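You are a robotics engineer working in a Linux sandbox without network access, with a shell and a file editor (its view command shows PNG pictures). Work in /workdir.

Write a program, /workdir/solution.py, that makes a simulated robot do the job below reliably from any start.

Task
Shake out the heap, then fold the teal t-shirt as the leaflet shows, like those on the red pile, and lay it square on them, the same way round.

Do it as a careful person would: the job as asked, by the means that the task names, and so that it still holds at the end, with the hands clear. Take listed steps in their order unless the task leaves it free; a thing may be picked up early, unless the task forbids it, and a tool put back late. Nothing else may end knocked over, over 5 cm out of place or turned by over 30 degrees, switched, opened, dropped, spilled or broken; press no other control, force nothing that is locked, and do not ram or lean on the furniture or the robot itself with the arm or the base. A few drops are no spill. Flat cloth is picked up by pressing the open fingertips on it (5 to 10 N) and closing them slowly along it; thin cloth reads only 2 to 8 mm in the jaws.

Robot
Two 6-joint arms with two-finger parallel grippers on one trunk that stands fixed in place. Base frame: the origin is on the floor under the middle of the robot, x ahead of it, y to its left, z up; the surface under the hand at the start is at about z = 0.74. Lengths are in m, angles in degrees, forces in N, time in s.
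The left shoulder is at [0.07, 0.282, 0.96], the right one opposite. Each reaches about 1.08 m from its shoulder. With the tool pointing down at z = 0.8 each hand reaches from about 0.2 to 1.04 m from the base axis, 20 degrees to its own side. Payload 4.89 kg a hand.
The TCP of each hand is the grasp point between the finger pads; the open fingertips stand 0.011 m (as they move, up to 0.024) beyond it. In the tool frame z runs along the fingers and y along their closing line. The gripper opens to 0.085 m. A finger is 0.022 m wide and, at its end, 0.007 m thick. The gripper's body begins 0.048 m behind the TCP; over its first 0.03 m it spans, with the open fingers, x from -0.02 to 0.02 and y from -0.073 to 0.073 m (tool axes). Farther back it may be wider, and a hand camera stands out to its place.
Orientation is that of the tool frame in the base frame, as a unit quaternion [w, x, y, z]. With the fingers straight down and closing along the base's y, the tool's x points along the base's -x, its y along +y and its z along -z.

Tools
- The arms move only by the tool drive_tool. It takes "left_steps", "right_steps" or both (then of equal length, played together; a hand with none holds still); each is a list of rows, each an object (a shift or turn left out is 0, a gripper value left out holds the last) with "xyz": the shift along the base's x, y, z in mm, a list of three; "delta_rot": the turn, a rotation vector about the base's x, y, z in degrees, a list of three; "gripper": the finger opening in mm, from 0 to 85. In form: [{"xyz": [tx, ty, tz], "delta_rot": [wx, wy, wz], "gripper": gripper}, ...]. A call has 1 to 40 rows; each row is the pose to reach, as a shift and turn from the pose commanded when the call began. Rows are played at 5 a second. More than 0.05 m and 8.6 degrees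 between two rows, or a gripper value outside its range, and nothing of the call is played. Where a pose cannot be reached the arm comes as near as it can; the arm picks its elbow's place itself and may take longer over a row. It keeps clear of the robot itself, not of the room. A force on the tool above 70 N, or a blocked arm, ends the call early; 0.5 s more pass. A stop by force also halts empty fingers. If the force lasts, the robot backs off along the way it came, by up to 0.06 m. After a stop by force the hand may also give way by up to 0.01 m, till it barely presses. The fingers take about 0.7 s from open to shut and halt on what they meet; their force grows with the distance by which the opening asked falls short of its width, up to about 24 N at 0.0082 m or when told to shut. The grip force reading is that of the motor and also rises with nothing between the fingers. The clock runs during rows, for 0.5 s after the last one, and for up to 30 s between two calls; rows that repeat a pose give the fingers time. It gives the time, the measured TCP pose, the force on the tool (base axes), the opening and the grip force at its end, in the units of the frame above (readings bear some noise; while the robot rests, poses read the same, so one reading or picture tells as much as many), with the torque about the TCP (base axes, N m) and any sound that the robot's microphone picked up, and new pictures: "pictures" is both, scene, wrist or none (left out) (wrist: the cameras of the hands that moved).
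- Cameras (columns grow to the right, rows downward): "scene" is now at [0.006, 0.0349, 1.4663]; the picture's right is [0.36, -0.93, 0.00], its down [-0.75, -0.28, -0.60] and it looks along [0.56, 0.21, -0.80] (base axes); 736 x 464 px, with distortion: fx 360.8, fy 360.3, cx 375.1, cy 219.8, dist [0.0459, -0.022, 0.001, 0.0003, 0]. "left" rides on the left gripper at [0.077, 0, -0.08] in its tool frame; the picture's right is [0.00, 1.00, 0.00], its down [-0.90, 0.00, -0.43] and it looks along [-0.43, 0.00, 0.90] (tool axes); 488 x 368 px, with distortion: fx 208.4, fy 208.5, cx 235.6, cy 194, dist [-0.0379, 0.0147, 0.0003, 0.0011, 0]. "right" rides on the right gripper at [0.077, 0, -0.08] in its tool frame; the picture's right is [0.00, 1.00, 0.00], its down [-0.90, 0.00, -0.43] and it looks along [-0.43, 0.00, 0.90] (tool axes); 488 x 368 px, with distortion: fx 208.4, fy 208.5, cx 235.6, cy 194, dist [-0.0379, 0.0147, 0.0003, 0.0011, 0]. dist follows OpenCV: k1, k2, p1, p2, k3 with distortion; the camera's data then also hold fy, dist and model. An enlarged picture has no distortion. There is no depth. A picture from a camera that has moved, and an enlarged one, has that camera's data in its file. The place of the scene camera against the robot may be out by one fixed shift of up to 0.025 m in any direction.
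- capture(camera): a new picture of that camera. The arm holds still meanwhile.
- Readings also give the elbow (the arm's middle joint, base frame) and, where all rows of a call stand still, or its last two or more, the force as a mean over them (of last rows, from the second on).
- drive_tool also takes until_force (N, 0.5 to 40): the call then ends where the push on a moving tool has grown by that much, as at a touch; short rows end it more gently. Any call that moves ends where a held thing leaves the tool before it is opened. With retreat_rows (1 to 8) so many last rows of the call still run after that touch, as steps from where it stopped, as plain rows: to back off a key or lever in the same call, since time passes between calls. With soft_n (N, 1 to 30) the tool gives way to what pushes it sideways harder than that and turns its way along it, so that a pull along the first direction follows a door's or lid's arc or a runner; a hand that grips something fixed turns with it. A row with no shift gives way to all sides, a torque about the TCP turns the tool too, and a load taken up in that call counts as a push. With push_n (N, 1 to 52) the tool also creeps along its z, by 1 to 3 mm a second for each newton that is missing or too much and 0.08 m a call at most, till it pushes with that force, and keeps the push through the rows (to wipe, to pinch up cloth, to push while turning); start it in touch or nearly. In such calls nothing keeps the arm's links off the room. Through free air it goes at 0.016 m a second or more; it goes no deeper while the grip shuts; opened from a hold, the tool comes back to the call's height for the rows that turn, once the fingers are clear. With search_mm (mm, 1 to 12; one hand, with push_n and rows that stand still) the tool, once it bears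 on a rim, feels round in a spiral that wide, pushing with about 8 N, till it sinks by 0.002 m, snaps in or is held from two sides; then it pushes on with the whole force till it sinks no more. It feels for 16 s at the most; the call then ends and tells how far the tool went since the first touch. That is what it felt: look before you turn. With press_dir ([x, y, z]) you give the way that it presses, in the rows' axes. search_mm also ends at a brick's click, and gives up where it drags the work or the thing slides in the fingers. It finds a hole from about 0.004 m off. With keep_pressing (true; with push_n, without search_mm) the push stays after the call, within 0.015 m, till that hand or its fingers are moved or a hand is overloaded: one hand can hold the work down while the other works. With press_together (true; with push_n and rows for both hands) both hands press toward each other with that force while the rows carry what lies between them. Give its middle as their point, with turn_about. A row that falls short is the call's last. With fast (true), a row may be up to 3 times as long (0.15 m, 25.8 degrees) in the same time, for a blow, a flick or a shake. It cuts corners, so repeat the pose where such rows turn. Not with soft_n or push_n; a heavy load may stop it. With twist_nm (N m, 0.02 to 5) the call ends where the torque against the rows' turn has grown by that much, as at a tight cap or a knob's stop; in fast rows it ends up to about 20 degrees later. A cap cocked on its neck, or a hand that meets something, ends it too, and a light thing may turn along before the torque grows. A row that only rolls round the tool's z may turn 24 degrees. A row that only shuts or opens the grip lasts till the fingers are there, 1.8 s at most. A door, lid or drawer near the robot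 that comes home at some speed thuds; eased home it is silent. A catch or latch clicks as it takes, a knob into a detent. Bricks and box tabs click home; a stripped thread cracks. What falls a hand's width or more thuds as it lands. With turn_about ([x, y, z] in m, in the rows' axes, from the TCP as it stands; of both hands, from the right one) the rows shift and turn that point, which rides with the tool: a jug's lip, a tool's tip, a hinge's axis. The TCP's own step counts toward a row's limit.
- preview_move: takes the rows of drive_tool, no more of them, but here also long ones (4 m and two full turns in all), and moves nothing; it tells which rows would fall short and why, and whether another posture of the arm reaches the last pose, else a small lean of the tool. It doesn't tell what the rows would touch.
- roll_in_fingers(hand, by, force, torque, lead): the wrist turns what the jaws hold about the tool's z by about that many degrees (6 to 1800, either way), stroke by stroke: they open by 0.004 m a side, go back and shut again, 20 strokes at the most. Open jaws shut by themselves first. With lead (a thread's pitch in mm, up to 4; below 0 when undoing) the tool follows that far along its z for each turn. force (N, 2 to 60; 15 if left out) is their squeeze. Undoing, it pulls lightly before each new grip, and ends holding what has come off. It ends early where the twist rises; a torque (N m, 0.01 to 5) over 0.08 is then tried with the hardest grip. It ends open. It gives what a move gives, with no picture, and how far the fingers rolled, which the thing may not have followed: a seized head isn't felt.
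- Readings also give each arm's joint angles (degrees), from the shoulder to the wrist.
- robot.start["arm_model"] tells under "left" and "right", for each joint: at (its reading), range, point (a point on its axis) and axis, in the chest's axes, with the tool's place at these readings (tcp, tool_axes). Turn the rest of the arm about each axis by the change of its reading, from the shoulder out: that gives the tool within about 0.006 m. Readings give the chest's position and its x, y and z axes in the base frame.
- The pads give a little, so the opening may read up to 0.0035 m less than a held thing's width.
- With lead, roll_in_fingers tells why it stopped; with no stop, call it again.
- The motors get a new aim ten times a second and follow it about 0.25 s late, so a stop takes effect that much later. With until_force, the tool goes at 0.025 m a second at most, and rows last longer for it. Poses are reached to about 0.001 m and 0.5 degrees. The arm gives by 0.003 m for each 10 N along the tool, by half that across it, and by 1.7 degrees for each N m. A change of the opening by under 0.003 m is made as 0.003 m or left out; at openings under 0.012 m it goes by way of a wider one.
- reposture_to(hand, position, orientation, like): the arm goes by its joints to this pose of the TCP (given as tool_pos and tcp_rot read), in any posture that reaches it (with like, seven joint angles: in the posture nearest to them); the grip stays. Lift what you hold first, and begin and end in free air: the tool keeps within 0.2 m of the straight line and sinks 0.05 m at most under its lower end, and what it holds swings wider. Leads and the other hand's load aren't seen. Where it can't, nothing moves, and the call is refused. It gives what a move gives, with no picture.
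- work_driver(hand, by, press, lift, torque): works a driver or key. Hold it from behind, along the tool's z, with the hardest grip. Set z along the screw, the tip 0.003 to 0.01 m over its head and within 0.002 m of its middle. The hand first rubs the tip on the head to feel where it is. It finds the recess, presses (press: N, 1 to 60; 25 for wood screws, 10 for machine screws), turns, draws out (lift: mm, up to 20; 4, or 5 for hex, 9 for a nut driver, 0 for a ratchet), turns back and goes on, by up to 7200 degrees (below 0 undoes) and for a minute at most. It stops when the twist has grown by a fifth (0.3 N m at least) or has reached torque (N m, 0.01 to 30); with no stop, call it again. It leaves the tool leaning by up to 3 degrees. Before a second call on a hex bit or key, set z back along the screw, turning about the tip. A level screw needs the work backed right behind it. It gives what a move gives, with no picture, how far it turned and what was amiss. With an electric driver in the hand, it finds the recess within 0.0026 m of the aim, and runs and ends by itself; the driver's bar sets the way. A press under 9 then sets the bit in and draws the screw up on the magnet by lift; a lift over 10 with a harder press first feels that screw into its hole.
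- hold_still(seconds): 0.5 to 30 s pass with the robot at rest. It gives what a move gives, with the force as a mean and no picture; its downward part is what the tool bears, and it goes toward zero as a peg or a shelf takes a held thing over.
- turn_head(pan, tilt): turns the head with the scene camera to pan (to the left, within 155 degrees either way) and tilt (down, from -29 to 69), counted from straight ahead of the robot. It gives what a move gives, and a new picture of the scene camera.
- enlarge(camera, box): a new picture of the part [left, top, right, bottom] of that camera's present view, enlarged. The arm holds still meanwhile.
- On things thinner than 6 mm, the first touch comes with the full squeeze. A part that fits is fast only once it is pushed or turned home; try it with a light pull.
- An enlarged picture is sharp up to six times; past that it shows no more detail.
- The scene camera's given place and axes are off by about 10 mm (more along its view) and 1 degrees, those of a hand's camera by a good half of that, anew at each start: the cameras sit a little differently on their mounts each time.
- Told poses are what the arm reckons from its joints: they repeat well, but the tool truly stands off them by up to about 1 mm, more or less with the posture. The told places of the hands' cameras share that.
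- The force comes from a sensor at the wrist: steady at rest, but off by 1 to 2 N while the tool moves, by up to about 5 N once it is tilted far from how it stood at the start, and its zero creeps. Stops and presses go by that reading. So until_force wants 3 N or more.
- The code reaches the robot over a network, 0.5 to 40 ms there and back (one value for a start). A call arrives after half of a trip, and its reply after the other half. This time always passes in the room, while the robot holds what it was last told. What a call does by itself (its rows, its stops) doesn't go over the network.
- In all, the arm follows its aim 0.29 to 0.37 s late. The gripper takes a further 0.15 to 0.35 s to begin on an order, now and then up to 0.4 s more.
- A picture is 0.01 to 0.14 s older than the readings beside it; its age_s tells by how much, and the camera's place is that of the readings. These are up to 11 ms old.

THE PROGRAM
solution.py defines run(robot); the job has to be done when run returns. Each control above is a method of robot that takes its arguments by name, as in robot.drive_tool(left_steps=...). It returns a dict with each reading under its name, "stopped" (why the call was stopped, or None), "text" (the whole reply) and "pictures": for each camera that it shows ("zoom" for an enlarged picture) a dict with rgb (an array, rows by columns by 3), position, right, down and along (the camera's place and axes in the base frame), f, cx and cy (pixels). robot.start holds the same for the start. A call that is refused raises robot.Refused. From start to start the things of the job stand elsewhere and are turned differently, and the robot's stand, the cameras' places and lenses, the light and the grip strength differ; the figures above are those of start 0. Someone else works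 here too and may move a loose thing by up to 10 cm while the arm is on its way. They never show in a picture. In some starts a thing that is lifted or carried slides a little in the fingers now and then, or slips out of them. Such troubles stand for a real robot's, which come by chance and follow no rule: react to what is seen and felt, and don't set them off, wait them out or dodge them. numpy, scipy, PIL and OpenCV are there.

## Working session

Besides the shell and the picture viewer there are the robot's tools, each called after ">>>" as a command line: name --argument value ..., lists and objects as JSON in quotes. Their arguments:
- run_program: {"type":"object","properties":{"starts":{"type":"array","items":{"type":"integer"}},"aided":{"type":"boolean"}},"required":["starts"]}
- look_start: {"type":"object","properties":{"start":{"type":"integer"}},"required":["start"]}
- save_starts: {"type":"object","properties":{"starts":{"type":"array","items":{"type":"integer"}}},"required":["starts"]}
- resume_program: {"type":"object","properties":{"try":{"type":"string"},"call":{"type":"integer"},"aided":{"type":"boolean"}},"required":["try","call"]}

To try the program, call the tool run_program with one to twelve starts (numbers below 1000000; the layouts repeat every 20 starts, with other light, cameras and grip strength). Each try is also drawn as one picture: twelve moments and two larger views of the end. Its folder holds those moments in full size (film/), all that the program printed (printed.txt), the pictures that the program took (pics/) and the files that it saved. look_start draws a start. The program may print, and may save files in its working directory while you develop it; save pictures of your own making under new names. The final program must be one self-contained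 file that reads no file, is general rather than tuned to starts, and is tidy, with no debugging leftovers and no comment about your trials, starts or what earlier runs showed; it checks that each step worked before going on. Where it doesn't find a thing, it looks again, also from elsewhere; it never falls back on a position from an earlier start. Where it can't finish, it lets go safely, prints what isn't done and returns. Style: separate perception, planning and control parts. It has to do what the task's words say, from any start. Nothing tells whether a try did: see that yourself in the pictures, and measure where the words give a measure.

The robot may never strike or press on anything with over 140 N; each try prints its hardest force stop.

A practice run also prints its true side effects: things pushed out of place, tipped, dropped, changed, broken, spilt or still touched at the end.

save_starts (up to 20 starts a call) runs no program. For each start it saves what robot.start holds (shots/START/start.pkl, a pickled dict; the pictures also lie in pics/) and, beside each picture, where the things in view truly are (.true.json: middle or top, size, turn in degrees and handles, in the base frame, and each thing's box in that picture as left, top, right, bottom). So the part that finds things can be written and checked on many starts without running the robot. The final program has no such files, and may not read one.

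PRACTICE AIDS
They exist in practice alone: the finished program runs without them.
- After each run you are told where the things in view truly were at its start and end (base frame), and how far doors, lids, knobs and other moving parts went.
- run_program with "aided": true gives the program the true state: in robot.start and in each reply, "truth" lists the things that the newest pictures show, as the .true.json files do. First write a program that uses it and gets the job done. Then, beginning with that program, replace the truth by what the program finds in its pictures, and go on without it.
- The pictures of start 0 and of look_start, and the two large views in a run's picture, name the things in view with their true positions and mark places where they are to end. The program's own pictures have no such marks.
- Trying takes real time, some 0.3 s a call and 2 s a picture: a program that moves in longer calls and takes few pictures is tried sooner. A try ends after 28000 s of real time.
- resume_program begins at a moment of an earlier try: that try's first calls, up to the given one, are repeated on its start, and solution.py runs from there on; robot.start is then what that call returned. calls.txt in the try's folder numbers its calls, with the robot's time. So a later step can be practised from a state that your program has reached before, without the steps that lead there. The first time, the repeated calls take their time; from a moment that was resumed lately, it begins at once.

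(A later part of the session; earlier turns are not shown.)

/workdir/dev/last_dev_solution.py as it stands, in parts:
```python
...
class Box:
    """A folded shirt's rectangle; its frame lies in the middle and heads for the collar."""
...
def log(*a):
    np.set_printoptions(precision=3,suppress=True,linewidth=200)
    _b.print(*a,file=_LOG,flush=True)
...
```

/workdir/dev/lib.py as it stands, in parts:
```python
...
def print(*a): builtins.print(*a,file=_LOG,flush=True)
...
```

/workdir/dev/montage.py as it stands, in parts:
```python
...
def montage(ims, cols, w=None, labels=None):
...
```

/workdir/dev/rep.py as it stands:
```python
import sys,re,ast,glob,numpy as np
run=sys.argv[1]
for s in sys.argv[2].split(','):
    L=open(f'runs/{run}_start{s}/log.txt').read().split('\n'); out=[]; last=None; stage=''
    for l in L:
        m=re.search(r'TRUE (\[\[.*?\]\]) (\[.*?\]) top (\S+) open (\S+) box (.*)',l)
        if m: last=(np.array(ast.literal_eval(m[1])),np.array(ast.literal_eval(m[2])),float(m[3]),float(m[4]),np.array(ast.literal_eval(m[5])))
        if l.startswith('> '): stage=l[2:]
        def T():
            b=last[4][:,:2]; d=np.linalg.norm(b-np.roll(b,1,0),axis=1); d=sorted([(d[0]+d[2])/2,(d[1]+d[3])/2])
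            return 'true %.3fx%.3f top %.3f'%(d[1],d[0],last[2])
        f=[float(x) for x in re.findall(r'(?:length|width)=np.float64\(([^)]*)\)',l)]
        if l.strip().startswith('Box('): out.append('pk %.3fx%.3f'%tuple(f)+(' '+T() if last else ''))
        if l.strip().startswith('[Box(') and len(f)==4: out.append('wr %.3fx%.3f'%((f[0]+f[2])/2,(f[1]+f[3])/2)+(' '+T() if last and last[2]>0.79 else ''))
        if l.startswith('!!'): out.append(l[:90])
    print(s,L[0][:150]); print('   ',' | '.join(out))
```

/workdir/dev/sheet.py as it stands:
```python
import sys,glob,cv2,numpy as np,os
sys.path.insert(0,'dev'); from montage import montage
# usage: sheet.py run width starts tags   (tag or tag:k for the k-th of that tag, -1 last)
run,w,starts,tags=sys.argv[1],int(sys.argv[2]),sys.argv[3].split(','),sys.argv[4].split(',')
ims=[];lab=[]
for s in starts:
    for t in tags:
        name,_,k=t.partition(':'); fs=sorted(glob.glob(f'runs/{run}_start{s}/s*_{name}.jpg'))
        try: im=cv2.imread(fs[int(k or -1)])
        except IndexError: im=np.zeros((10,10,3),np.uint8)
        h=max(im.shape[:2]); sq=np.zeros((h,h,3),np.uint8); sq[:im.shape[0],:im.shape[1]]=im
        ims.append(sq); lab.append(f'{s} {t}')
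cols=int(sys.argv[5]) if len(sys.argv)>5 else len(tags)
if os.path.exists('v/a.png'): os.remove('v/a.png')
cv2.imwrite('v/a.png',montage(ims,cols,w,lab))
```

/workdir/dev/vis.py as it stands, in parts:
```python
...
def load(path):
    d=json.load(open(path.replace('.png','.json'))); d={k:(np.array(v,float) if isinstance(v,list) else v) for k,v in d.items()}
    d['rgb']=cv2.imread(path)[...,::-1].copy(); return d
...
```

View /workdir/v/a.png

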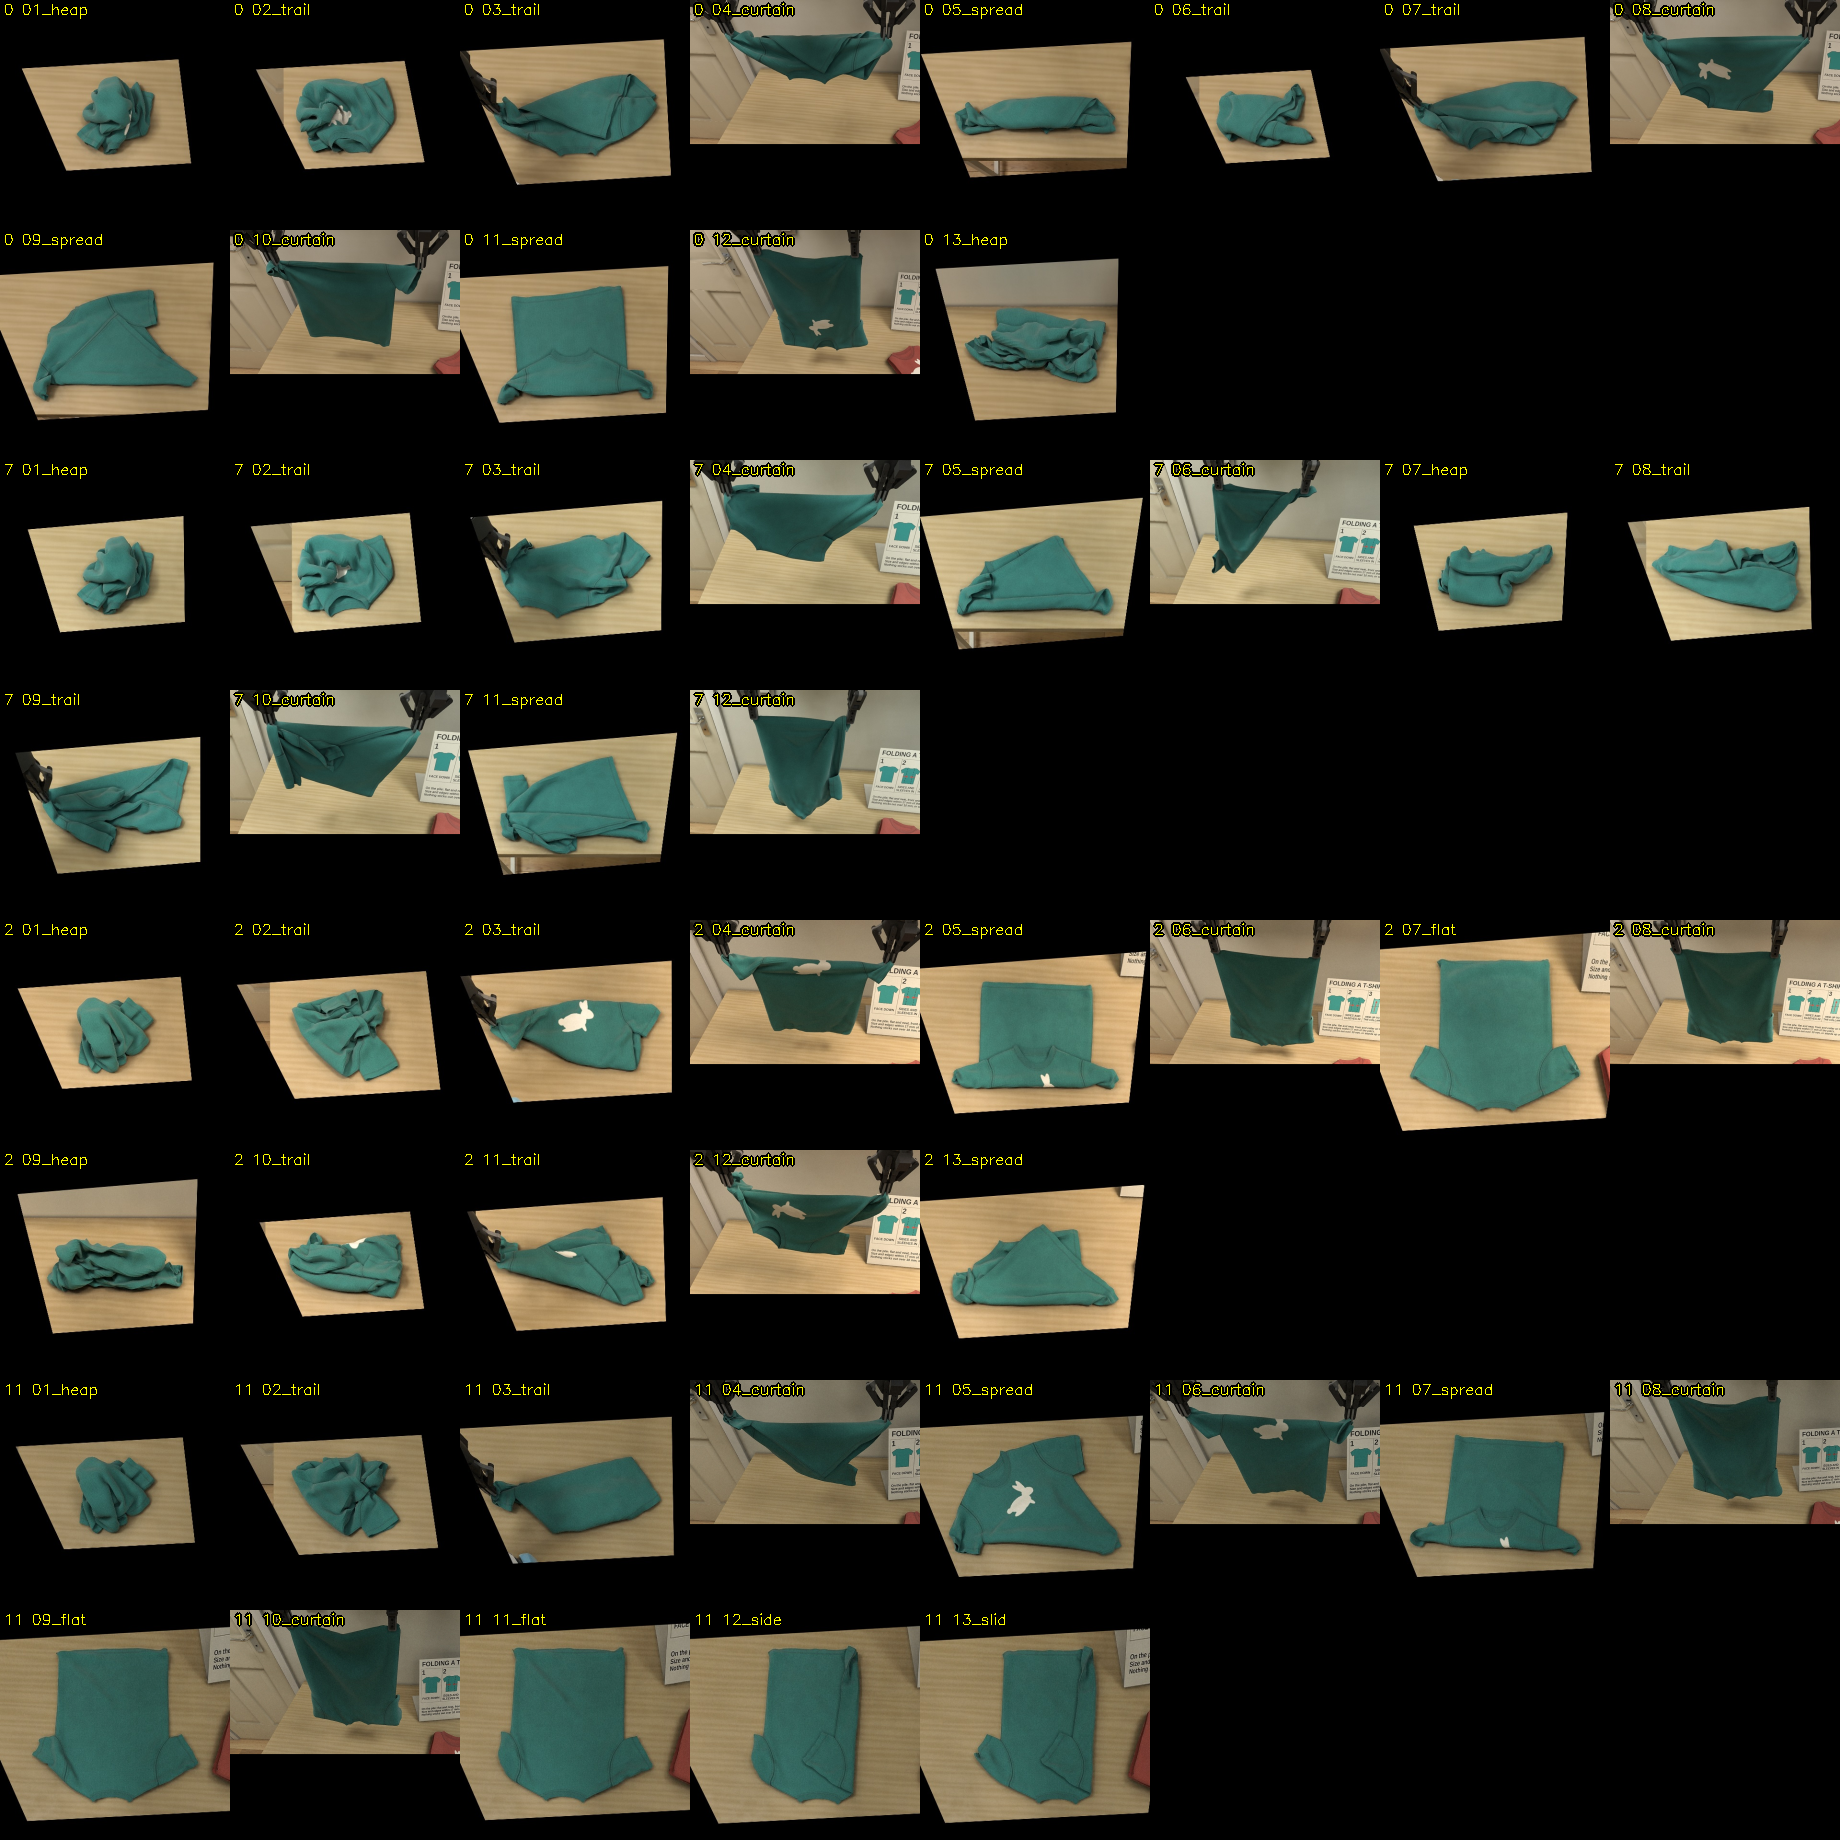

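```bash
cd /workdir; python dev/rep.py 012 3,5,8,12,13,14,16,19; for s in 3 12 14 19; do echo == $s; grep "ONPILE\|Hold(" runs/012_start$s/log.txt | cut -c1-250; grep -B3 "> scoop_up" runs/012_start$s/log.txt | head -0; grep TRUE runs/012_start$s/log.txt | awk '{print}' | cut -c1-330 | sed -n '8,12p'; done; python - <<'E'
import json,glob
for t in json.load(open(sorted(glob.glob('/workdir/shots/3/pics/*scene*.true.json'))[0])): print(t)
E
```

```text
3 3 {'ONCE': True, 'cap': 195, 'LAY_PATH': [(0.04, -0.015, 185, 75), (0.065, -0.035, 180, 78)], 'RELEASE_OPENING': 25, 'SCOOP_DEPTH': 0.008}
    pk 0.222x0.187 true 0.204x0.185 top 0.773 | pk 0.237x0.190 true 0.204x0.184 top 0.773 | wr 0.206x0.169 | pk 0.237x0.190 true 0.204x0.184 top 0.773 | wr 0.197x0.194 true 0.194x0.186 top 0.823 | !! inspect the shirt lies 23 mm off the pile's edges | !! turn the shirt lies 23 mm off the pile's edges
5 5 {'ONCE': True, 'cap': 195, 'LAY_PATH': [(-0.005, 0.015, 90, 70), (0.035, -0.012, 100, 72)], 'RELEASE_OPENING': 9, 'SMOOTHING_HEIGHT': 0.024}
    pk 0.215x0.190 true 0.199x0.186 top 0.773 | pk 0.234x0.195 true 0.197x0.191 top 0.771 | wr 0.215x0.176 | pk 0.234x0.195 true 0.197x0.191 top 0.771 | !! measure the hand camera did not see the top of the pile | !! inspect the hand camera did not see the top of the pile | !! turn the hand camera did not see the top of the pile
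8 8 {'ONCE': True, 'cap': 195, 'LAY_PATH': [(0.045, -0.02, 205, 75), (0.075, -0.04, 190, 78)], 'RELEASE_OPENING': 15, 'SCOOP_LEAN': 62.0, 'SCOOP_OPENING
    pk 0.235x0.187 true 0.214x0.186 top 0.784 | pk 0.246x0.188 true 0.215x0.185 top 0.783 | wr 0.217x0.178 | pk 0.246x0.188 true 0.215x0.185 top 0.783 | !! scoop_up the shirt was not in the fingers after scooping | !! turn the shirt was not in the fingers after scooping
12 12 {'ONCE': True, 'cap': 195, 'LAY_PATH': [(0.0, 0.01, 120, 70), (0.045, -0.02, 130, 72)], 'RELEASE_OPENING': 18, 'SCOOP_DEPTH': 0.004, 'SMOOTHING': [
    pk 0.219x0.188 true 0.201x0.186 top 0.776 | pk 0.238x0.189 true 0.201x0.185 top 0.776 | wr 0.211x0.173 | pk 0.237x0.189 true 0.201x0.185 top 0.776 | wr 0.206x0.203 true 0.189x0.189 top 0.828
13 13 {'ONCE': True, 'cap': 195, 'LAY_PATH': [(0.035, -0.005, 165, 75), (0.075, -0.03, 168, 78)], 'RELEASE_OPENING': 12, 'SMOOTHING_HEIGHT': 0.016}
    pk 0.232x0.188 true 0.215x0.185 top 0.785 | pk 0.247x0.189 true 0.214x0.184 top 0.782 | wr 0.208x0.171 | pk 0.246x0.189 true 0.214x0.184 top 0.782 | !! scoop_up a hand did not get where it had to go | !! turn a hand did not get where it had to go
14 14 {'ONCE': True, 'cap': 195, 'LAY_PATH': [(-0.025, -0.035, 150, 75), (0.04, -0.04, 155, 78)], 'RELEASE_OPENING': 12, 'SCOOP_OPENING': 0.034, 'SCOOP_D
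    pk 0.223x0.192 true 0.204x0.184 top 0.778 | pk 0.241x0.192 true 0.205x0.184 top 0.777 | wr 0.217x0.178 | pk 0.241x0.192 true 0.205x0.184 top 0.777 | wr 0.220x0.208 true 0.197x0.188 top 0.819 | !! inspect the shirt lies 23 mm off the pile's edges | !! turn the shirt lies 23 mm off the pile's edges
16 16 {'ONCE': True, 'cap': 195, 'LAY_PATH': [(0.005, -0.005, 170, 75), (0.05, -0.035, 170, 78)], 'RELEASE_OPENING': 13, 'SCOOP_LEAN': 62.0, 'SCOOP_OPENI
    pk 0.219x0.186 true 0.203x0.184 top 0.776 | pk 0.237x0.188 true 0.202x0.184 top 0.776 | wr 0.212x0.174 | pk 0.238x0.188 true 0.202x0.184 top 0.776 | !! turn a hand did not get where it had to go
19 19 {'ONCE': True, 'cap': 195, 'LAY_PATH': [(0.015, 0.0, 150, 75), (0.055, -0.03, 155, 78)], 'RELEASE_OPENING': 25, 'SCOOP_DEPTH': 0.01, 'SMOOTHING': [
    pk 0.226x0.188 true 0.209x0.185 top 0.775 | pk 0.239x0.190 true 0.209x0.185 top 0.774 | wr 0.207x0.170 | pk 0.239x0.190 true 0.209x0.185 top 0.774 | wr 0.201x0.197 true 0.195x0.181 top 0.827
== 3
   (Frame(origin=array([0.671, 0.04 ]), angle=np.float64(4.0)), Hold(half=np.float64(0.078762525844493), depth=np.float64(0.16277147781294168)))
  ONPILE touch box [[-105.0, -96.0], [-8.0, -99.0], [-13.0, 95.0], [-108.0, 91.0]] neck [ 1. -6.] hem [[-10.0, 46.0], [-15.0, -54.0]] top 0.929
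  ONPILE laid box [[-98.0, -97.0], [90.0, -96.0], [86.0, 94.0], [-93.0, 94.0]] neck [98. -5.] hem [[87.0, 46.0], [82.0, -52.0]] top 0.826
  ONPILE slipped box [[-93.0, 94.0], [-98.0, -97.0], [91.0, -90.0], [87.0, 99.0]] neck [97.  1.] hem [[86.0, 47.0], [82.0, -41.0]] top 0.82
  ONPILE endhead box [[-99.0, -97.0], [94.0, -102.0], [89.0, 99.0], [-89.0, 89.0]] neck [103. -22.] hem [[87.0, 46.0], [81.0, -49.0]] top 0.823
  #16 capture TRUE [[0.23, -0.121, 0.742], [0.227, 0.212, 0.742], [0.573, 0.3, 0.743], [0.577, -0.205, 0.743]] [0.663, 0.048, 0.742] top 0.748 open 1.0 box [[0.227, 0.212, 0.742], [0.23, -0.121, 0.742], [0.577, -0.205, 0.743], [0.573, 0.3, 0.743]]
  #17 enlarge TRUE [[0.23, -0.121, 0.742], [0.227, 0.212, 0.742], [0.573, 0.3, 0.743], [0.577, -0.205, 0.743]] [0.663, 0.048, 0.742] top 0.748 open 1.0 box [[0.227, 0.212, 0.742], [0.23, -0.121, 0.742], [0.577, -0.205, 0.743], [0.573, 0.3, 0.743]]
  #26 capture TRUE [[0.229, -0.001, 0.757], [0.224, 0.199, 0.742], [0.57, 0.289, 0.742], [0.56, 0.092, 0.753]] [0.659, 0.037, 0.742] top 0.761 open 0.78 box [[0.224, 0.199, 0.742], [0.227, -0.056, 0.749], [0.652, -0.051, 0.75], [0.57, 0.289, 0.742]]
  #27 enlarge TRUE [[0.229, -0.001, 0.757], [0.224, 0.199, 0.742], [0.57, 0.289, 0.742], [0.56, 0.092, 0.753]] [0.659, 0.037, 0.742] top 0.761 open 0.78 box [[0.224, 0.199, 0.742], [0.227, -0.056, 0.749], [0.652, -0.051, 0.75], [0.57, 0.289, 0.742]]
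  #36 capture TRUE [[0.227, 0.006, 0.757], [0.227, 0.082, 0.76], [0.559, -0.01, 0.755], [0.559, 0.103, 0.751]] [0.656, 0.048, 0.742] top 0.768 open 0.55 box [[0.222, 0.136, 0.744], [0.225, -0.049, 0.748], [0.65, -0.041, 0.75], [0.648, 0.137, 0.751]]
== 12
   (Frame(origin=array([0.676, 0.042]), angle=np.float64(5.5)), Hold(half=np.float64(0.08093865622589408), depth=np.float64(0.16435533157181703)))
  ONPILE touch box [[-113.0, 94.0], [-99.0, -95.0], [-28.0, -75.0], [-28.0, 89.0]] neck [-52.   0.] hem [[-35.0, 34.0], [-31.0, -38.0]] top 0.96
  ONPILE laid box [[-93.0, 97.0], [-86.0, -94.0], [92.0, -89.0], [92.0, 93.0]] neck [86.  2.] hem [[93.0, 44.0], [96.0, -46.0]] top 0.824
  ONPILE slipped box [[-94.0, 97.0], [-85.0, -94.0], [94.0, -93.0], [93.0, 100.0]] neck [91.  7.] hem [[96.0, 48.0], [96.0, -38.0]] top 0.822
  ONPILE endhead box [[-96.0, 100.0], [-91.0, -80.0], [96.0, -93.0], [94.0, 104.0]] neck [103.  12.] hem [[96.0, 53.0], [97.0, -38.0]] top 0.828
  #16 capture TRUE [[0.225, -0.144, 0.742], [0.222, 0.189, 0.742], [0.568, 0.277, 0.743], [0.572, -0.228, 0.743]] [0.658, 0.025, 0.742] top 0.748 open 1.0 box [[0.222, 0.189, 0.742], [0.225, -0.144, 0.742], [0.572, -0.228, 0.743], [0.568, 0.277, 0.743]]
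  #17 enlarge TRUE [[0.225, -0.144, 0.742], [0.222, 0.189, 0.742], [0.568, 0.277, 0.743], [0.572, -0.228, 0.743]] [0.658, 0.025, 0.742] top 0.748 open 1.0 box [[0.222, 0.189, 0.742], [0.225, -0.144, 0.742], [0.572, -0.228, 0.743], [0.568, 0.277, 0.743]]
  #26 capture TRUE [[0.225, -0.023, 0.756], [0.219, 0.175, 0.742], [0.566, 0.266, 0.742], [0.556, 0.07, 0.752]] [0.654, 0.014, 0.742] top 0.761 open 0.8 box [[0.219, 0.175, 0.742], [0.223, -0.078, 0.75], [0.647, -0.075, 0.75], [0.566, 0.266, 0.742]]
  #27 enlarge TRUE [[0.225, -0.023, 0.756], [0.219, 0.175, 0.742], [0.566, 0.266, 0.742], [0.556, 0.07, 0.752]] [0.654, 0.014, 0.742] top 0.761 open 0.8 box [[0.219, 0.175, 0.742], [0.223, -0.078, 0.75], [0.647, -0.075, 0.75], [0.566, 0.266, 0.742]]
  #36 capture TRUE [[0.222, -0.017, 0.756], [0.224, 0.068, 0.761], [0.557, -0.033, 0.753], [0.551, 0.077, 0.753]] [0.651, 0.025, 0.742] top 0.765 open 0.55 box [[0.217, 0.111, 0.745], [0.22, -0.072, 0.75], [0.645, -0.064, 0.751], [0.642, 0.113, 0.751]]
== 14
   (Frame(origin=array([0.678, 0.043]), angle=np.float64(4.5)), Hold(half=np.float64(0.08232578507253199), depth=np.float64(0.16221011940077773)))
  ONPILE touch box [[-154.0, 102.0], [-135.0, -81.0], [-34.0, -75.0], [-34.0, 101.0]] neck [-53.   1.] hem [[-42.0, 38.0], [-48.0, -70.0]] top 0.931
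  ONPILE laid box [[-95.0, 109.0], [-100.0, -77.0], [93.0, -81.0], [85.0, 107.0]] neck [76. -1.] hem [[81.0, 44.0], [75.0, -74.0]] top 0.822
  ONPILE slipped box [[-95.0, 111.0], [-101.0, -77.0], [95.0, -83.0], [89.0, 106.0]] neck [80. -0.] hem [[83.0, 47.0], [82.0, -71.0]] top 0.82
  ONPILE endhead box [[-90.0, 110.0], [-102.0, -78.0], [93.0, -102.0], [90.0, 105.0]] neck [105. -13.] hem [[85.0, 49.0], [81.0, -75.0]] top 0.819
  #16 capture TRUE [[0.322, -0.102, 0.742], [0.329, 0.231, 0.742], [0.677, 0.31, 0.743], [0.667, -0.195, 0.743]] [0.76, 0.056, 0.742] top 0.748 open 1.0 box [[0.329, 0.231, 0.742], [0.322, -0.102, 0.742], [0.667, -0.195, 0.743], [0.677, 0.31, 0.743]]
  #17 enlarge TRUE [[0.322, -0.102, 0.742], [0.329, 0.231, 0.742], [0.677, 0.31, 0.743], [0.667, -0.195, 0.743]] [0.76, 0.056, 0.742] top 0.748 open 1.0 box [[0.329, 0.231, 0.742], [0.322, -0.102, 0.742], [0.667, -0.195, 0.743], [0.677, 0.31, 0.743]]
  #26 capture TRUE [[0.329, 0.028, 0.755], [0.323, 0.217, 0.742], [0.671, 0.3, 0.742], [0.661, 0.101, 0.752]] [0.753, 0.046, 0.742] top 0.761 open 0.8 box [[0.323, 0.217, 0.742], [0.321, -0.029, 0.753], [0.744, -0.045, 0.746], [0.671, 0.3, 0.742]]
  #27 enlarge TRUE [[0.329, 0.028, 0.755], [0.323, 0.217, 0.742], [0.671, 0.3, 0.742], [0.661, 0.101, 0.752]] [0.753, 0.046, 0.742] top 0.761 open 0.8 box [[0.323, 0.217, 0.742], [0.321, -0.029, 0.753], [0.744, -0.045, 0.746], [0.671, 0.3, 0.742]]
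  #36 capture TRUE [[0.326, 0.036, 0.755], [0.322, 0.12, 0.764], [0.652, 0.0, 0.756], [0.659, 0.112, 0.748]] [0.75, 0.058, 0.742] top 0.766 open 0.56 box [[0.32, 0.156, 0.744], [0.319, -0.021, 0.753], [0.742, -0.033, 0.746], [0.749, 0.141, 0.744]]
== 19
   (Frame(origin=array([0.672, 0.038]), angle=np.float64(4.0)), Hold(half=np.float64(0.07627331669633837), depth=np.float64(0.1625369796142791)))
  ONPILE touch box [[-112.0, -92.0], [-31.0, -98.0], [-22.0, 91.0], [-109.0, 98.0]] neck [-39.   2.] hem [[-20.0, 38.0], [-28.0, -44.0]] top 0.943
  ONPILE laid box [[-93.0, -92.0], [75.0, -99.0], [88.0, 93.0], [-93.0, 99.0]] neck [76.  1.] hem [[91.0, 42.0], [83.0, -46.0]] top 0.835
  ONPILE slipped box [[-95.0, -92.0], [82.0, -101.0], [91.0, 83.0], [-93.0, 99.0]] neck [73.  1.] hem [[89.0, 30.0], [82.0, -49.0]] top 0.83
  ONPILE endhead box [[-91.0, -89.0], [83.0, -102.0], [94.0, 100.0], [-94.0, 99.0]] neck [104.  16.] hem [[87.0, 40.0], [81.0, -46.0]] top 0.827
  #16 capture TRUE [[0.257, -0.168, 0.742], [0.275, 0.165, 0.742], [0.625, 0.232, 0.743], [0.598, -0.272, 0.743]] [0.7, -0.025, 0.742] top 0.748 open 1.0 box [[0.257, -0.168, 0.742], [0.598, -0.272, 0.743], [0.625, 0.232, 0.743], [0.275, 0.165, 0.742]]
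  #17 enlarge TRUE [[0.257, -0.168, 0.742], [0.275, 0.165, 0.742], [0.625, 0.232, 0.743], [0.598, -0.272, 0.743]] [0.7, -0.025, 0.742] top 0.748 open 1.0 box [[0.257, -0.168, 0.742], [0.598, -0.272, 0.743], [0.625, 0.232, 0.743], [0.275, 0.165, 0.742]]
  #26 capture TRUE [[0.265, -0.046, 0.757], [0.27, 0.151, 0.742], [0.621, 0.221, 0.742], [0.599, 0.025, 0.754]] [0.695, -0.036, 0.742] top 0.761 open 0.8 box [[0.259, -0.101, 0.751], [0.682, -0.125, 0.748], [0.621, 0.221, 0.742], [0.27, 0.151, 0.742]]
  #27 enlarge TRUE [[0.265, -0.046, 0.757], [0.27, 0.151, 0.742], [0.621, 0.221, 0.742], [0.599, 0.025, 0.754]] [0.695, -0.036, 0.742] top 0.761 open 0.8 box [[0.259, -0.101, 0.751], [0.682, -0.125, 0.748], [0.621, 0.221, 0.742], [0.27, 0.151, 0.742]]
  #36 capture TRUE [[0.261, -0.039, 0.757], [0.267, 0.03, 0.754], [0.59, -0.076, 0.751], [0.592, 0.031, 0.752]] [0.691, -0.026, 0.742] top 0.765 open 0.55 box [[0.256, -0.094, 0.751], [0.679, -0.115, 0.748], [0.688, 0.064, 0.749], [0.266, 0.086, 0.75]]
time_s
things
```

```bash
cd /workdir; python - <<'E'
import json,glob
for t in json.load(open(sorted(glob.glob('/workdir/shots/3/pics/*scene*.true.json'))[0]))['things']: print(t)
E
python dev/sheet.py 012 480 3,19 pile,end,held
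```

```text
{'name': 'teal t-shirt', 'centre': [0.46, 0.047, 0.742], 'corners': [[0.227, 0.212, 0.742], [0.23, -0.121, 0.742], [0.577, -0.205, 0.743], [0.573, 0.3, 0.743]], 'top_z': 0.748, 'own_corners': [[0.23, -0.121, 0.742], [0.227, 0.212, 0.742], [0.573, 0.3, 0.743], [0.577, -0.205, 0.743]], 'lies_open': 1.0, 'neck': [0.663, 0.048, 0.742], 'box': [233, 142, 421, 300]}
{'name': 't-shirt leaflet', 'centre': [0.771, -0.389, 0.873], 'size': [0.42, 0.193, 0.265], 'yaw': -95.0, 'tilt': 0, 'foot_top_z': [0.74, 1.005], 'box': [397, 14, 570, 135]}
{'name': 'folded red t-shirt', 'centre': [0.354, -0.37, 0.771], 'size': [0.189, 0.229, 0.021], 'yaw': -94.0, 'tilt': 0, 'foot_top_z': [0.761, 0.782], 'box': [459, 186, 548, 265]}
{'name': 'folded red t-shirt', 'centre': [0.364, -0.371, 0.75], 'size': [0.189, 0.229, 0.021], 'yaw': -96.0, 'tilt': 0, 'foot_top_z': [0.738, 0.762], 'box': [455, 189, 538, 267]}
```

View /workdir/v/a.png

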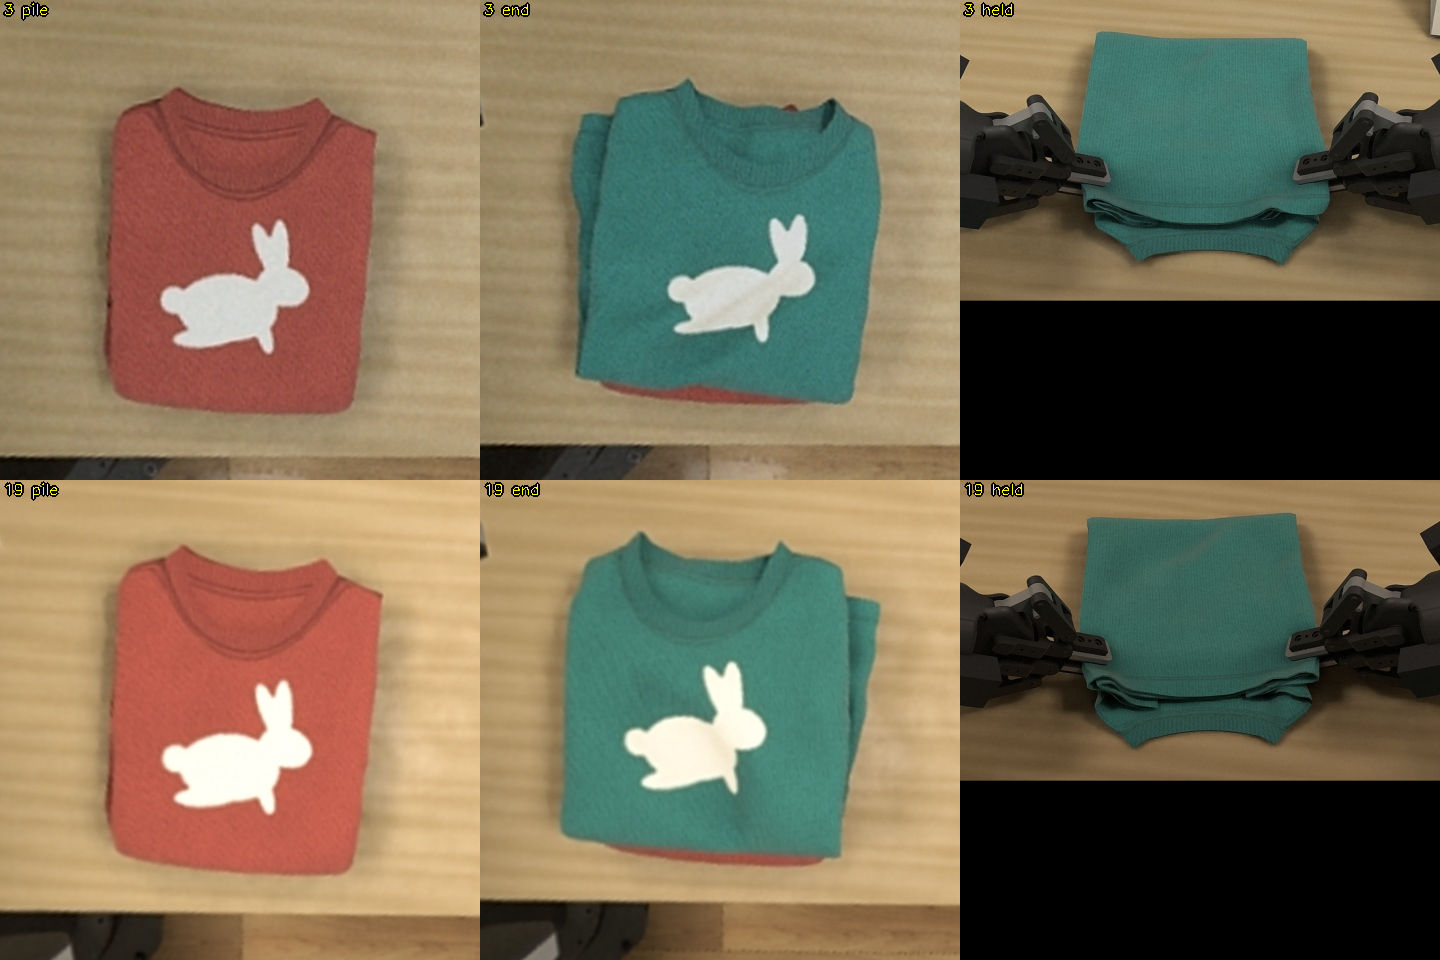

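```bash
cd /workdir; python - <<'E'
import re,ast,numpy as np
for s in (3,5,8,12,13,14,16,19):
    L=open(f'runs/012_start{s}/log.txt').read().split('\n'); last=None; out=[]
    for l in L:
        m=re.search(r'TRUE (\[\[.*?\]\]) (\[.*?\]) top (\S+) open (\S+) box (.*)',l)
        if m: last=[np.array(ast.literal_eval(m[k])) for k in (1,2,3,5)]
        if l.strip().startswith('Box(') and not out or l.startswith('> scoop_up') or 'ONPILE endhead' in l or 'ONPILE slipped' in l:
            own,neck,top,box=last; d=np.linalg.norm(box[:,:2]-neck[:2],axis=1); f=box[np.argsort(-d)[:2]]; c=f.mean(0); e=(f[0]-f[1])[:2]; u=np.array([-e[1],e[0]]); u/=np.linalg.norm(u); u*=np.sign(u@(neck-c)[:2])
            out.append('nape %.0f hem %s foldz %s top %.0f'%(u@(neck-c)[:2]*1000,((own[:2,:2]-c[:2])@u*1000).round(),((f[:,2]-.74)*1000).round(),(top-.74)*1000))
    print(s,' | '.join(out))
E
python dev/sheet.py 012 400 3,8,13,14 packet:0,twist:0,side:0,side:1
```

```text
3 nape 211 hem [190. 186.] foldz [22.  8.] top 33 | nape 212 hem [190. 188.] foldz [22.  8.] top 33 | nape 192 hem [180. 179.] foldz [52. 45.] top 80 | nape 198 hem [178. 178.] foldz [62. 50.] top 83
5 nape 205 hem [192. 180.] foldz [11.  6.] top 33 | nape 205 hem [192. 181.] foldz [10.  6.] top 31 | nape 162 hem [162. 166.] foldz [49. 50.] top 137 | nape 143 hem [132. 138.] foldz [399. 330.] top 484
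8 nape 221 hem [185. 181.] foldz [ 6. 10.] top 44 | nape 221 hem [188. 178.] foldz [10.  8.] top 43
12 nape 208 hem [192. 195.] foldz [24. 11.] top 36 | nape 209 hem [193. 195.] foldz [24. 12.] top 36 | nape 181 hem [188. 183.] foldz [57. 57.] top 82 | nape 197 hem [191. 189.] foldz [48. 58.] top 88
13 nape 221 hem [190. 180.] foldz [20. 14.] top 45 | nape 220 hem [190. 175.] foldz [22. 14.] top 42
14 nape 211 hem [185. 175.] foldz [ 7. 21.] top 38 | nape 212 hem [186. 174.] foldz [20.  6.] top 37 | nape 178 hem [180. 183.] foldz [56. 64.] top 80 | nape 202 hem [178. 183.] foldz [49. 64.] top 79
16 nape 209 hem [183. 167.] foldz [ 6. 10.] top 36 | nape 210 hem [184. 167.] foldz [ 9. 11.] top 36
19 nape 216 hem [194. 195.] foldz [14. 21.] top 35 | nape 216 hem [194. 190.] foldz [13. 21.] top 34 | nape 167 hem [183. 177.] foldz [48. 54.] top 90 | nape 196 hem [180. 172.] foldz [60. 45.] top 87
```

View /workdir/v/a.png

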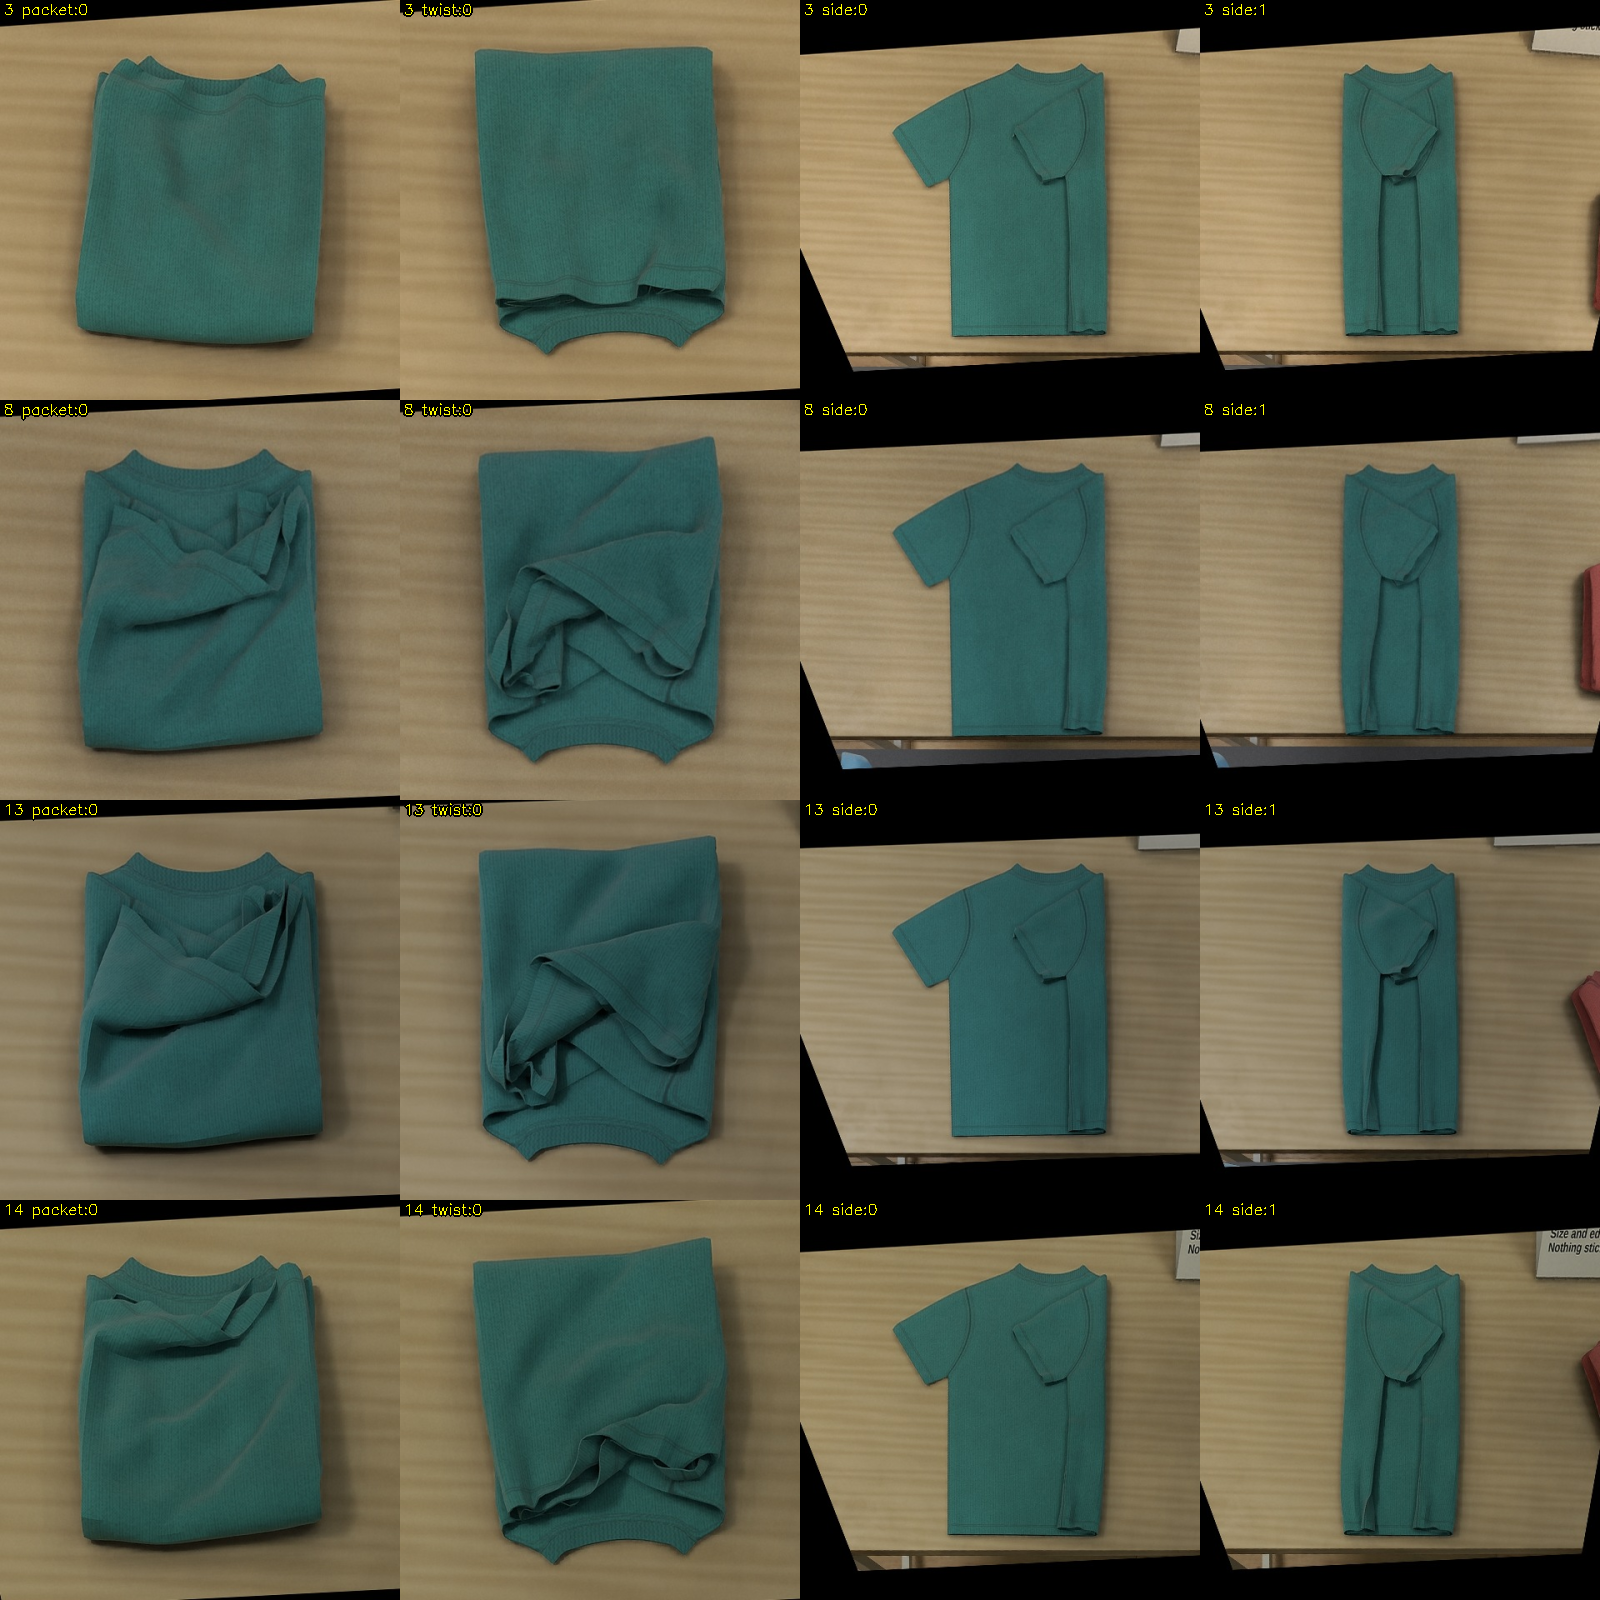

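```bash
cd /workdir; for d in runs/008_start* runs/009_start* runs/012_start*; do grep -q "> fold_hem" $d/log.txt && { echo -n "$d: "; grep -A5 "> fold_hem" $d/log.txt | grep drive | sed -n 3,4p | sed -E 's/.*t=([0-9.]+) .* l(\[[^]]*\]) F(\[[^]]*\]) (o[0-9.]+) (g[0-9.]+) r(\[[^]]*\]) F(\[[^]]*\]) (o[0-9.]+) (g[0-9.]+).*/\2 \3 \4 \5 \6 \7 \8 \9 |/' | tr '\n' ' '; echo; }; done; python - <<'E'
import glob,cv2,sys
sys.path.insert(0,'dev'); from montage import montage
fs=[sorted(glob.glob(d+'/s*_packet.jpg'))[0] for d in sorted(glob.glob('runs/00[89]_*')+glob.glob('runs/012_*')) if glob.glob(d+'/s*_packet.jpg')]
cv2.imwrite('v/a.png',montage([cv2.imread(f) for f in fs],7,230,[f.split('/')[1] for f in fs]))
E
```

```text
runs/009_start10: [0.244, 0.092, 0.769] [-1.6, 1.8, 7.8] o6.1 g13.7 [0.245, -0.022, 0.769] [-0.9, 1.2, 5.9] o6.5 g7.6 | [0.598, 0.097, 0.787] [-1.1, 0.4, 0.6] o6.1 g13.0 [0.599, -0.02, 0.787] [-0.6, 0.2, 0.6] o4.9 g20.9 | 
runs/009_start12: [0.238, 0.08, 0.768] [-0.9, 0.5, 7.2] o3.5 g8.6 [0.24, -0.036, 0.769] [1.7, -1.6, 8.1] o6.5 g20.3 | [0.591, 0.083, 0.788] [0.2, 0.5, 0.0] o3.5 g8.4 [0.592, -0.034, 0.788] [0.0, 0.2, 0.7] o4.9 g42.4 | 
runs/009_start13: [0.246, 0.111, 0.769] [1.3, -0.8, 6.5] o4.5 g10.8 [0.247, -0.004, 0.769] [0.6, -0.5, 8.0] o6.4 g18.5 | [0.599, 0.116, 0.787] [-0.3, -0.1, -0.1] o4.5 g9.6 [0.6, -0.001, 0.788] [0.3, 0.4, 0.7] o6.4 g17.6 | 
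runs/009_start16: [0.246, 0.111, 0.768] [-1.0, -1.4, 6.7] o3.4 g6.6 [0.248, -0.004, 0.768] [0.0, -1.2, 7.9] o5.3 g5.8 | [0.597, 0.116, 0.788] [-0.2, -0.7, 0.4] o3.4 g6.7 [0.599, -0.001, 0.788] [1.0, 0.0, 0.2] o4.6 g4.3 | 
runs/009_start3: [0.243, 0.1, 0.769] [1.3, 0.4, 6.4] o6.5 g19.4 [0.245, -0.014, 0.769] [1.0, -0.1, 7.9] o6.5 g20.0 | [0.597, 0.108, 0.787] [-0.6, -0.2, 0.3] o6.5 g18.4 [0.599, -0.009, 0.787] [-1.0, -0.9, 1.1] o4.3 g35.4 | 
runs/009_start5: [0.24, 0.12, 0.769] [-0.8, -0.6, 8.3] o3.8 g41.2 [0.236, 0.006, 0.768] [1.0, 0.8, 7.6] o3.8 g41.5 | [0.59, 0.113, 0.788] [-0.3, -0.9, 0.5] o3.8 g41.7 [0.587, -0.005, 0.788] [-0.1, 0.7, 0.8] o3.8 g42.0 | 
runs/012_start12: [0.239, 0.079, 0.768] [-0.7, 0.7, 8.0] o4.3 g41.8 [0.241, -0.037, 0.769] [-0.4, 0.3, 7.5] o6.5 g19.2 | [0.583, 0.082, 0.788] [-0.6, -0.2, 0.3] o4.3 g41.6 [0.584, -0.035, 0.788] [-0.1, 0.4, 0.0] o6.5 g18.2 | 
runs/012_start13: [0.243, 0.112, 0.769] [1.1, 0.7, 7.6] o3.5 g10.0 [0.244, -0.003, 0.768] [-0.7, -1.3, 6.6] o4.5 g10.6 | [0.586, 0.117, 0.787] [-0.6, 0.2, 0.1] o3.2 g9.2 [0.587, -0.001, 0.788] [-0.5, -0.3, 0.2] o4.5 g10.8 | 
runs/012_start14: [0.342, 0.126, 0.769] [1.4, 1.0, 7.4] o2.8 g42.3 [0.34, 0.01, 0.768] [0.8, -0.3, 8.4] o3.2 g42.7 | [0.685, 0.118, 0.788] [-0.5, 0.8, 0.8] o2.8 g42.6 [0.682, 0.002, 0.787] [-0.4, -0.2, 0.6] o3.2 g42.9 | 
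runs/012_start16: [0.247, 0.114, 0.768] [1.4, 0.5, 6.4] o3.4 g4.7 [0.247, -0.0, 0.769] [-0.6, -0.7, 7.5] o7.2 g10.8 | [0.586, 0.114, 0.788] [0.2, -0.8, -0.2] o3.4 g4.8 [0.586, -0.003, 0.787] [0.1, 0.5, 0.7] o6.8 g9.9 | 
runs/012_start19: [0.285, 0.053, 0.769] [1.0, -0.1, 7.5] o6.3 g12.2 [0.278, -0.062, 0.769] [1.0, 0.5, 7.4] o6.9 g13.3 | [0.625, 0.036, 0.788] [-0.5, -0.4, 0.4] o6.3 g10.7 [0.619, -0.081, 0.787] [-0.7, 0.6, 0.6] o6.3 g12.5 | 
runs/012_start3: [0.244, 0.101, 0.768] [0.1, 1.1, 8.6] o3.6 g11.9 [0.246, -0.014, 0.769] [-0.5, 0.4, 7.6] o6.0 g19.6 | [0.587, 0.106, 0.788] [-0.4, -0.1, 0.3] o3.1 g11.4 [0.588, -0.011, 0.787] [-0.5, -1.0, 0.6] o5.3 g36.2 | 
runs/012_start5: [0.238, 0.119, 0.768] [1.6, -2.1, 5.2] o2.6 g41.6 [0.237, 0.004, 0.768] [0.9, 0.5, 6.0] o6.1 g41.9 | [0.578, 0.115, 0.788] [0.1, -0.8, 0.1] o2.6 g41.8 [0.578, -0.001, 0.787] [-0.4, 0.1, 0.7] o6.1 g41.7 | 
runs/012_start8: [0.216, 0.081, 0.769] [-1.1, 0.0, 8.5] o3.6 g6.7 [0.217, -0.034, 0.768] [-1.1, -0.9, 8.2] o4.4 g11.7 | [0.558, 0.082, 0.788] [0.2, -0.2, 0.8] o3.2 g5.1 [0.558, -0.035, 0.788] [-0.3, -0.2, 0.4] o4.0 g10.4 | 
```

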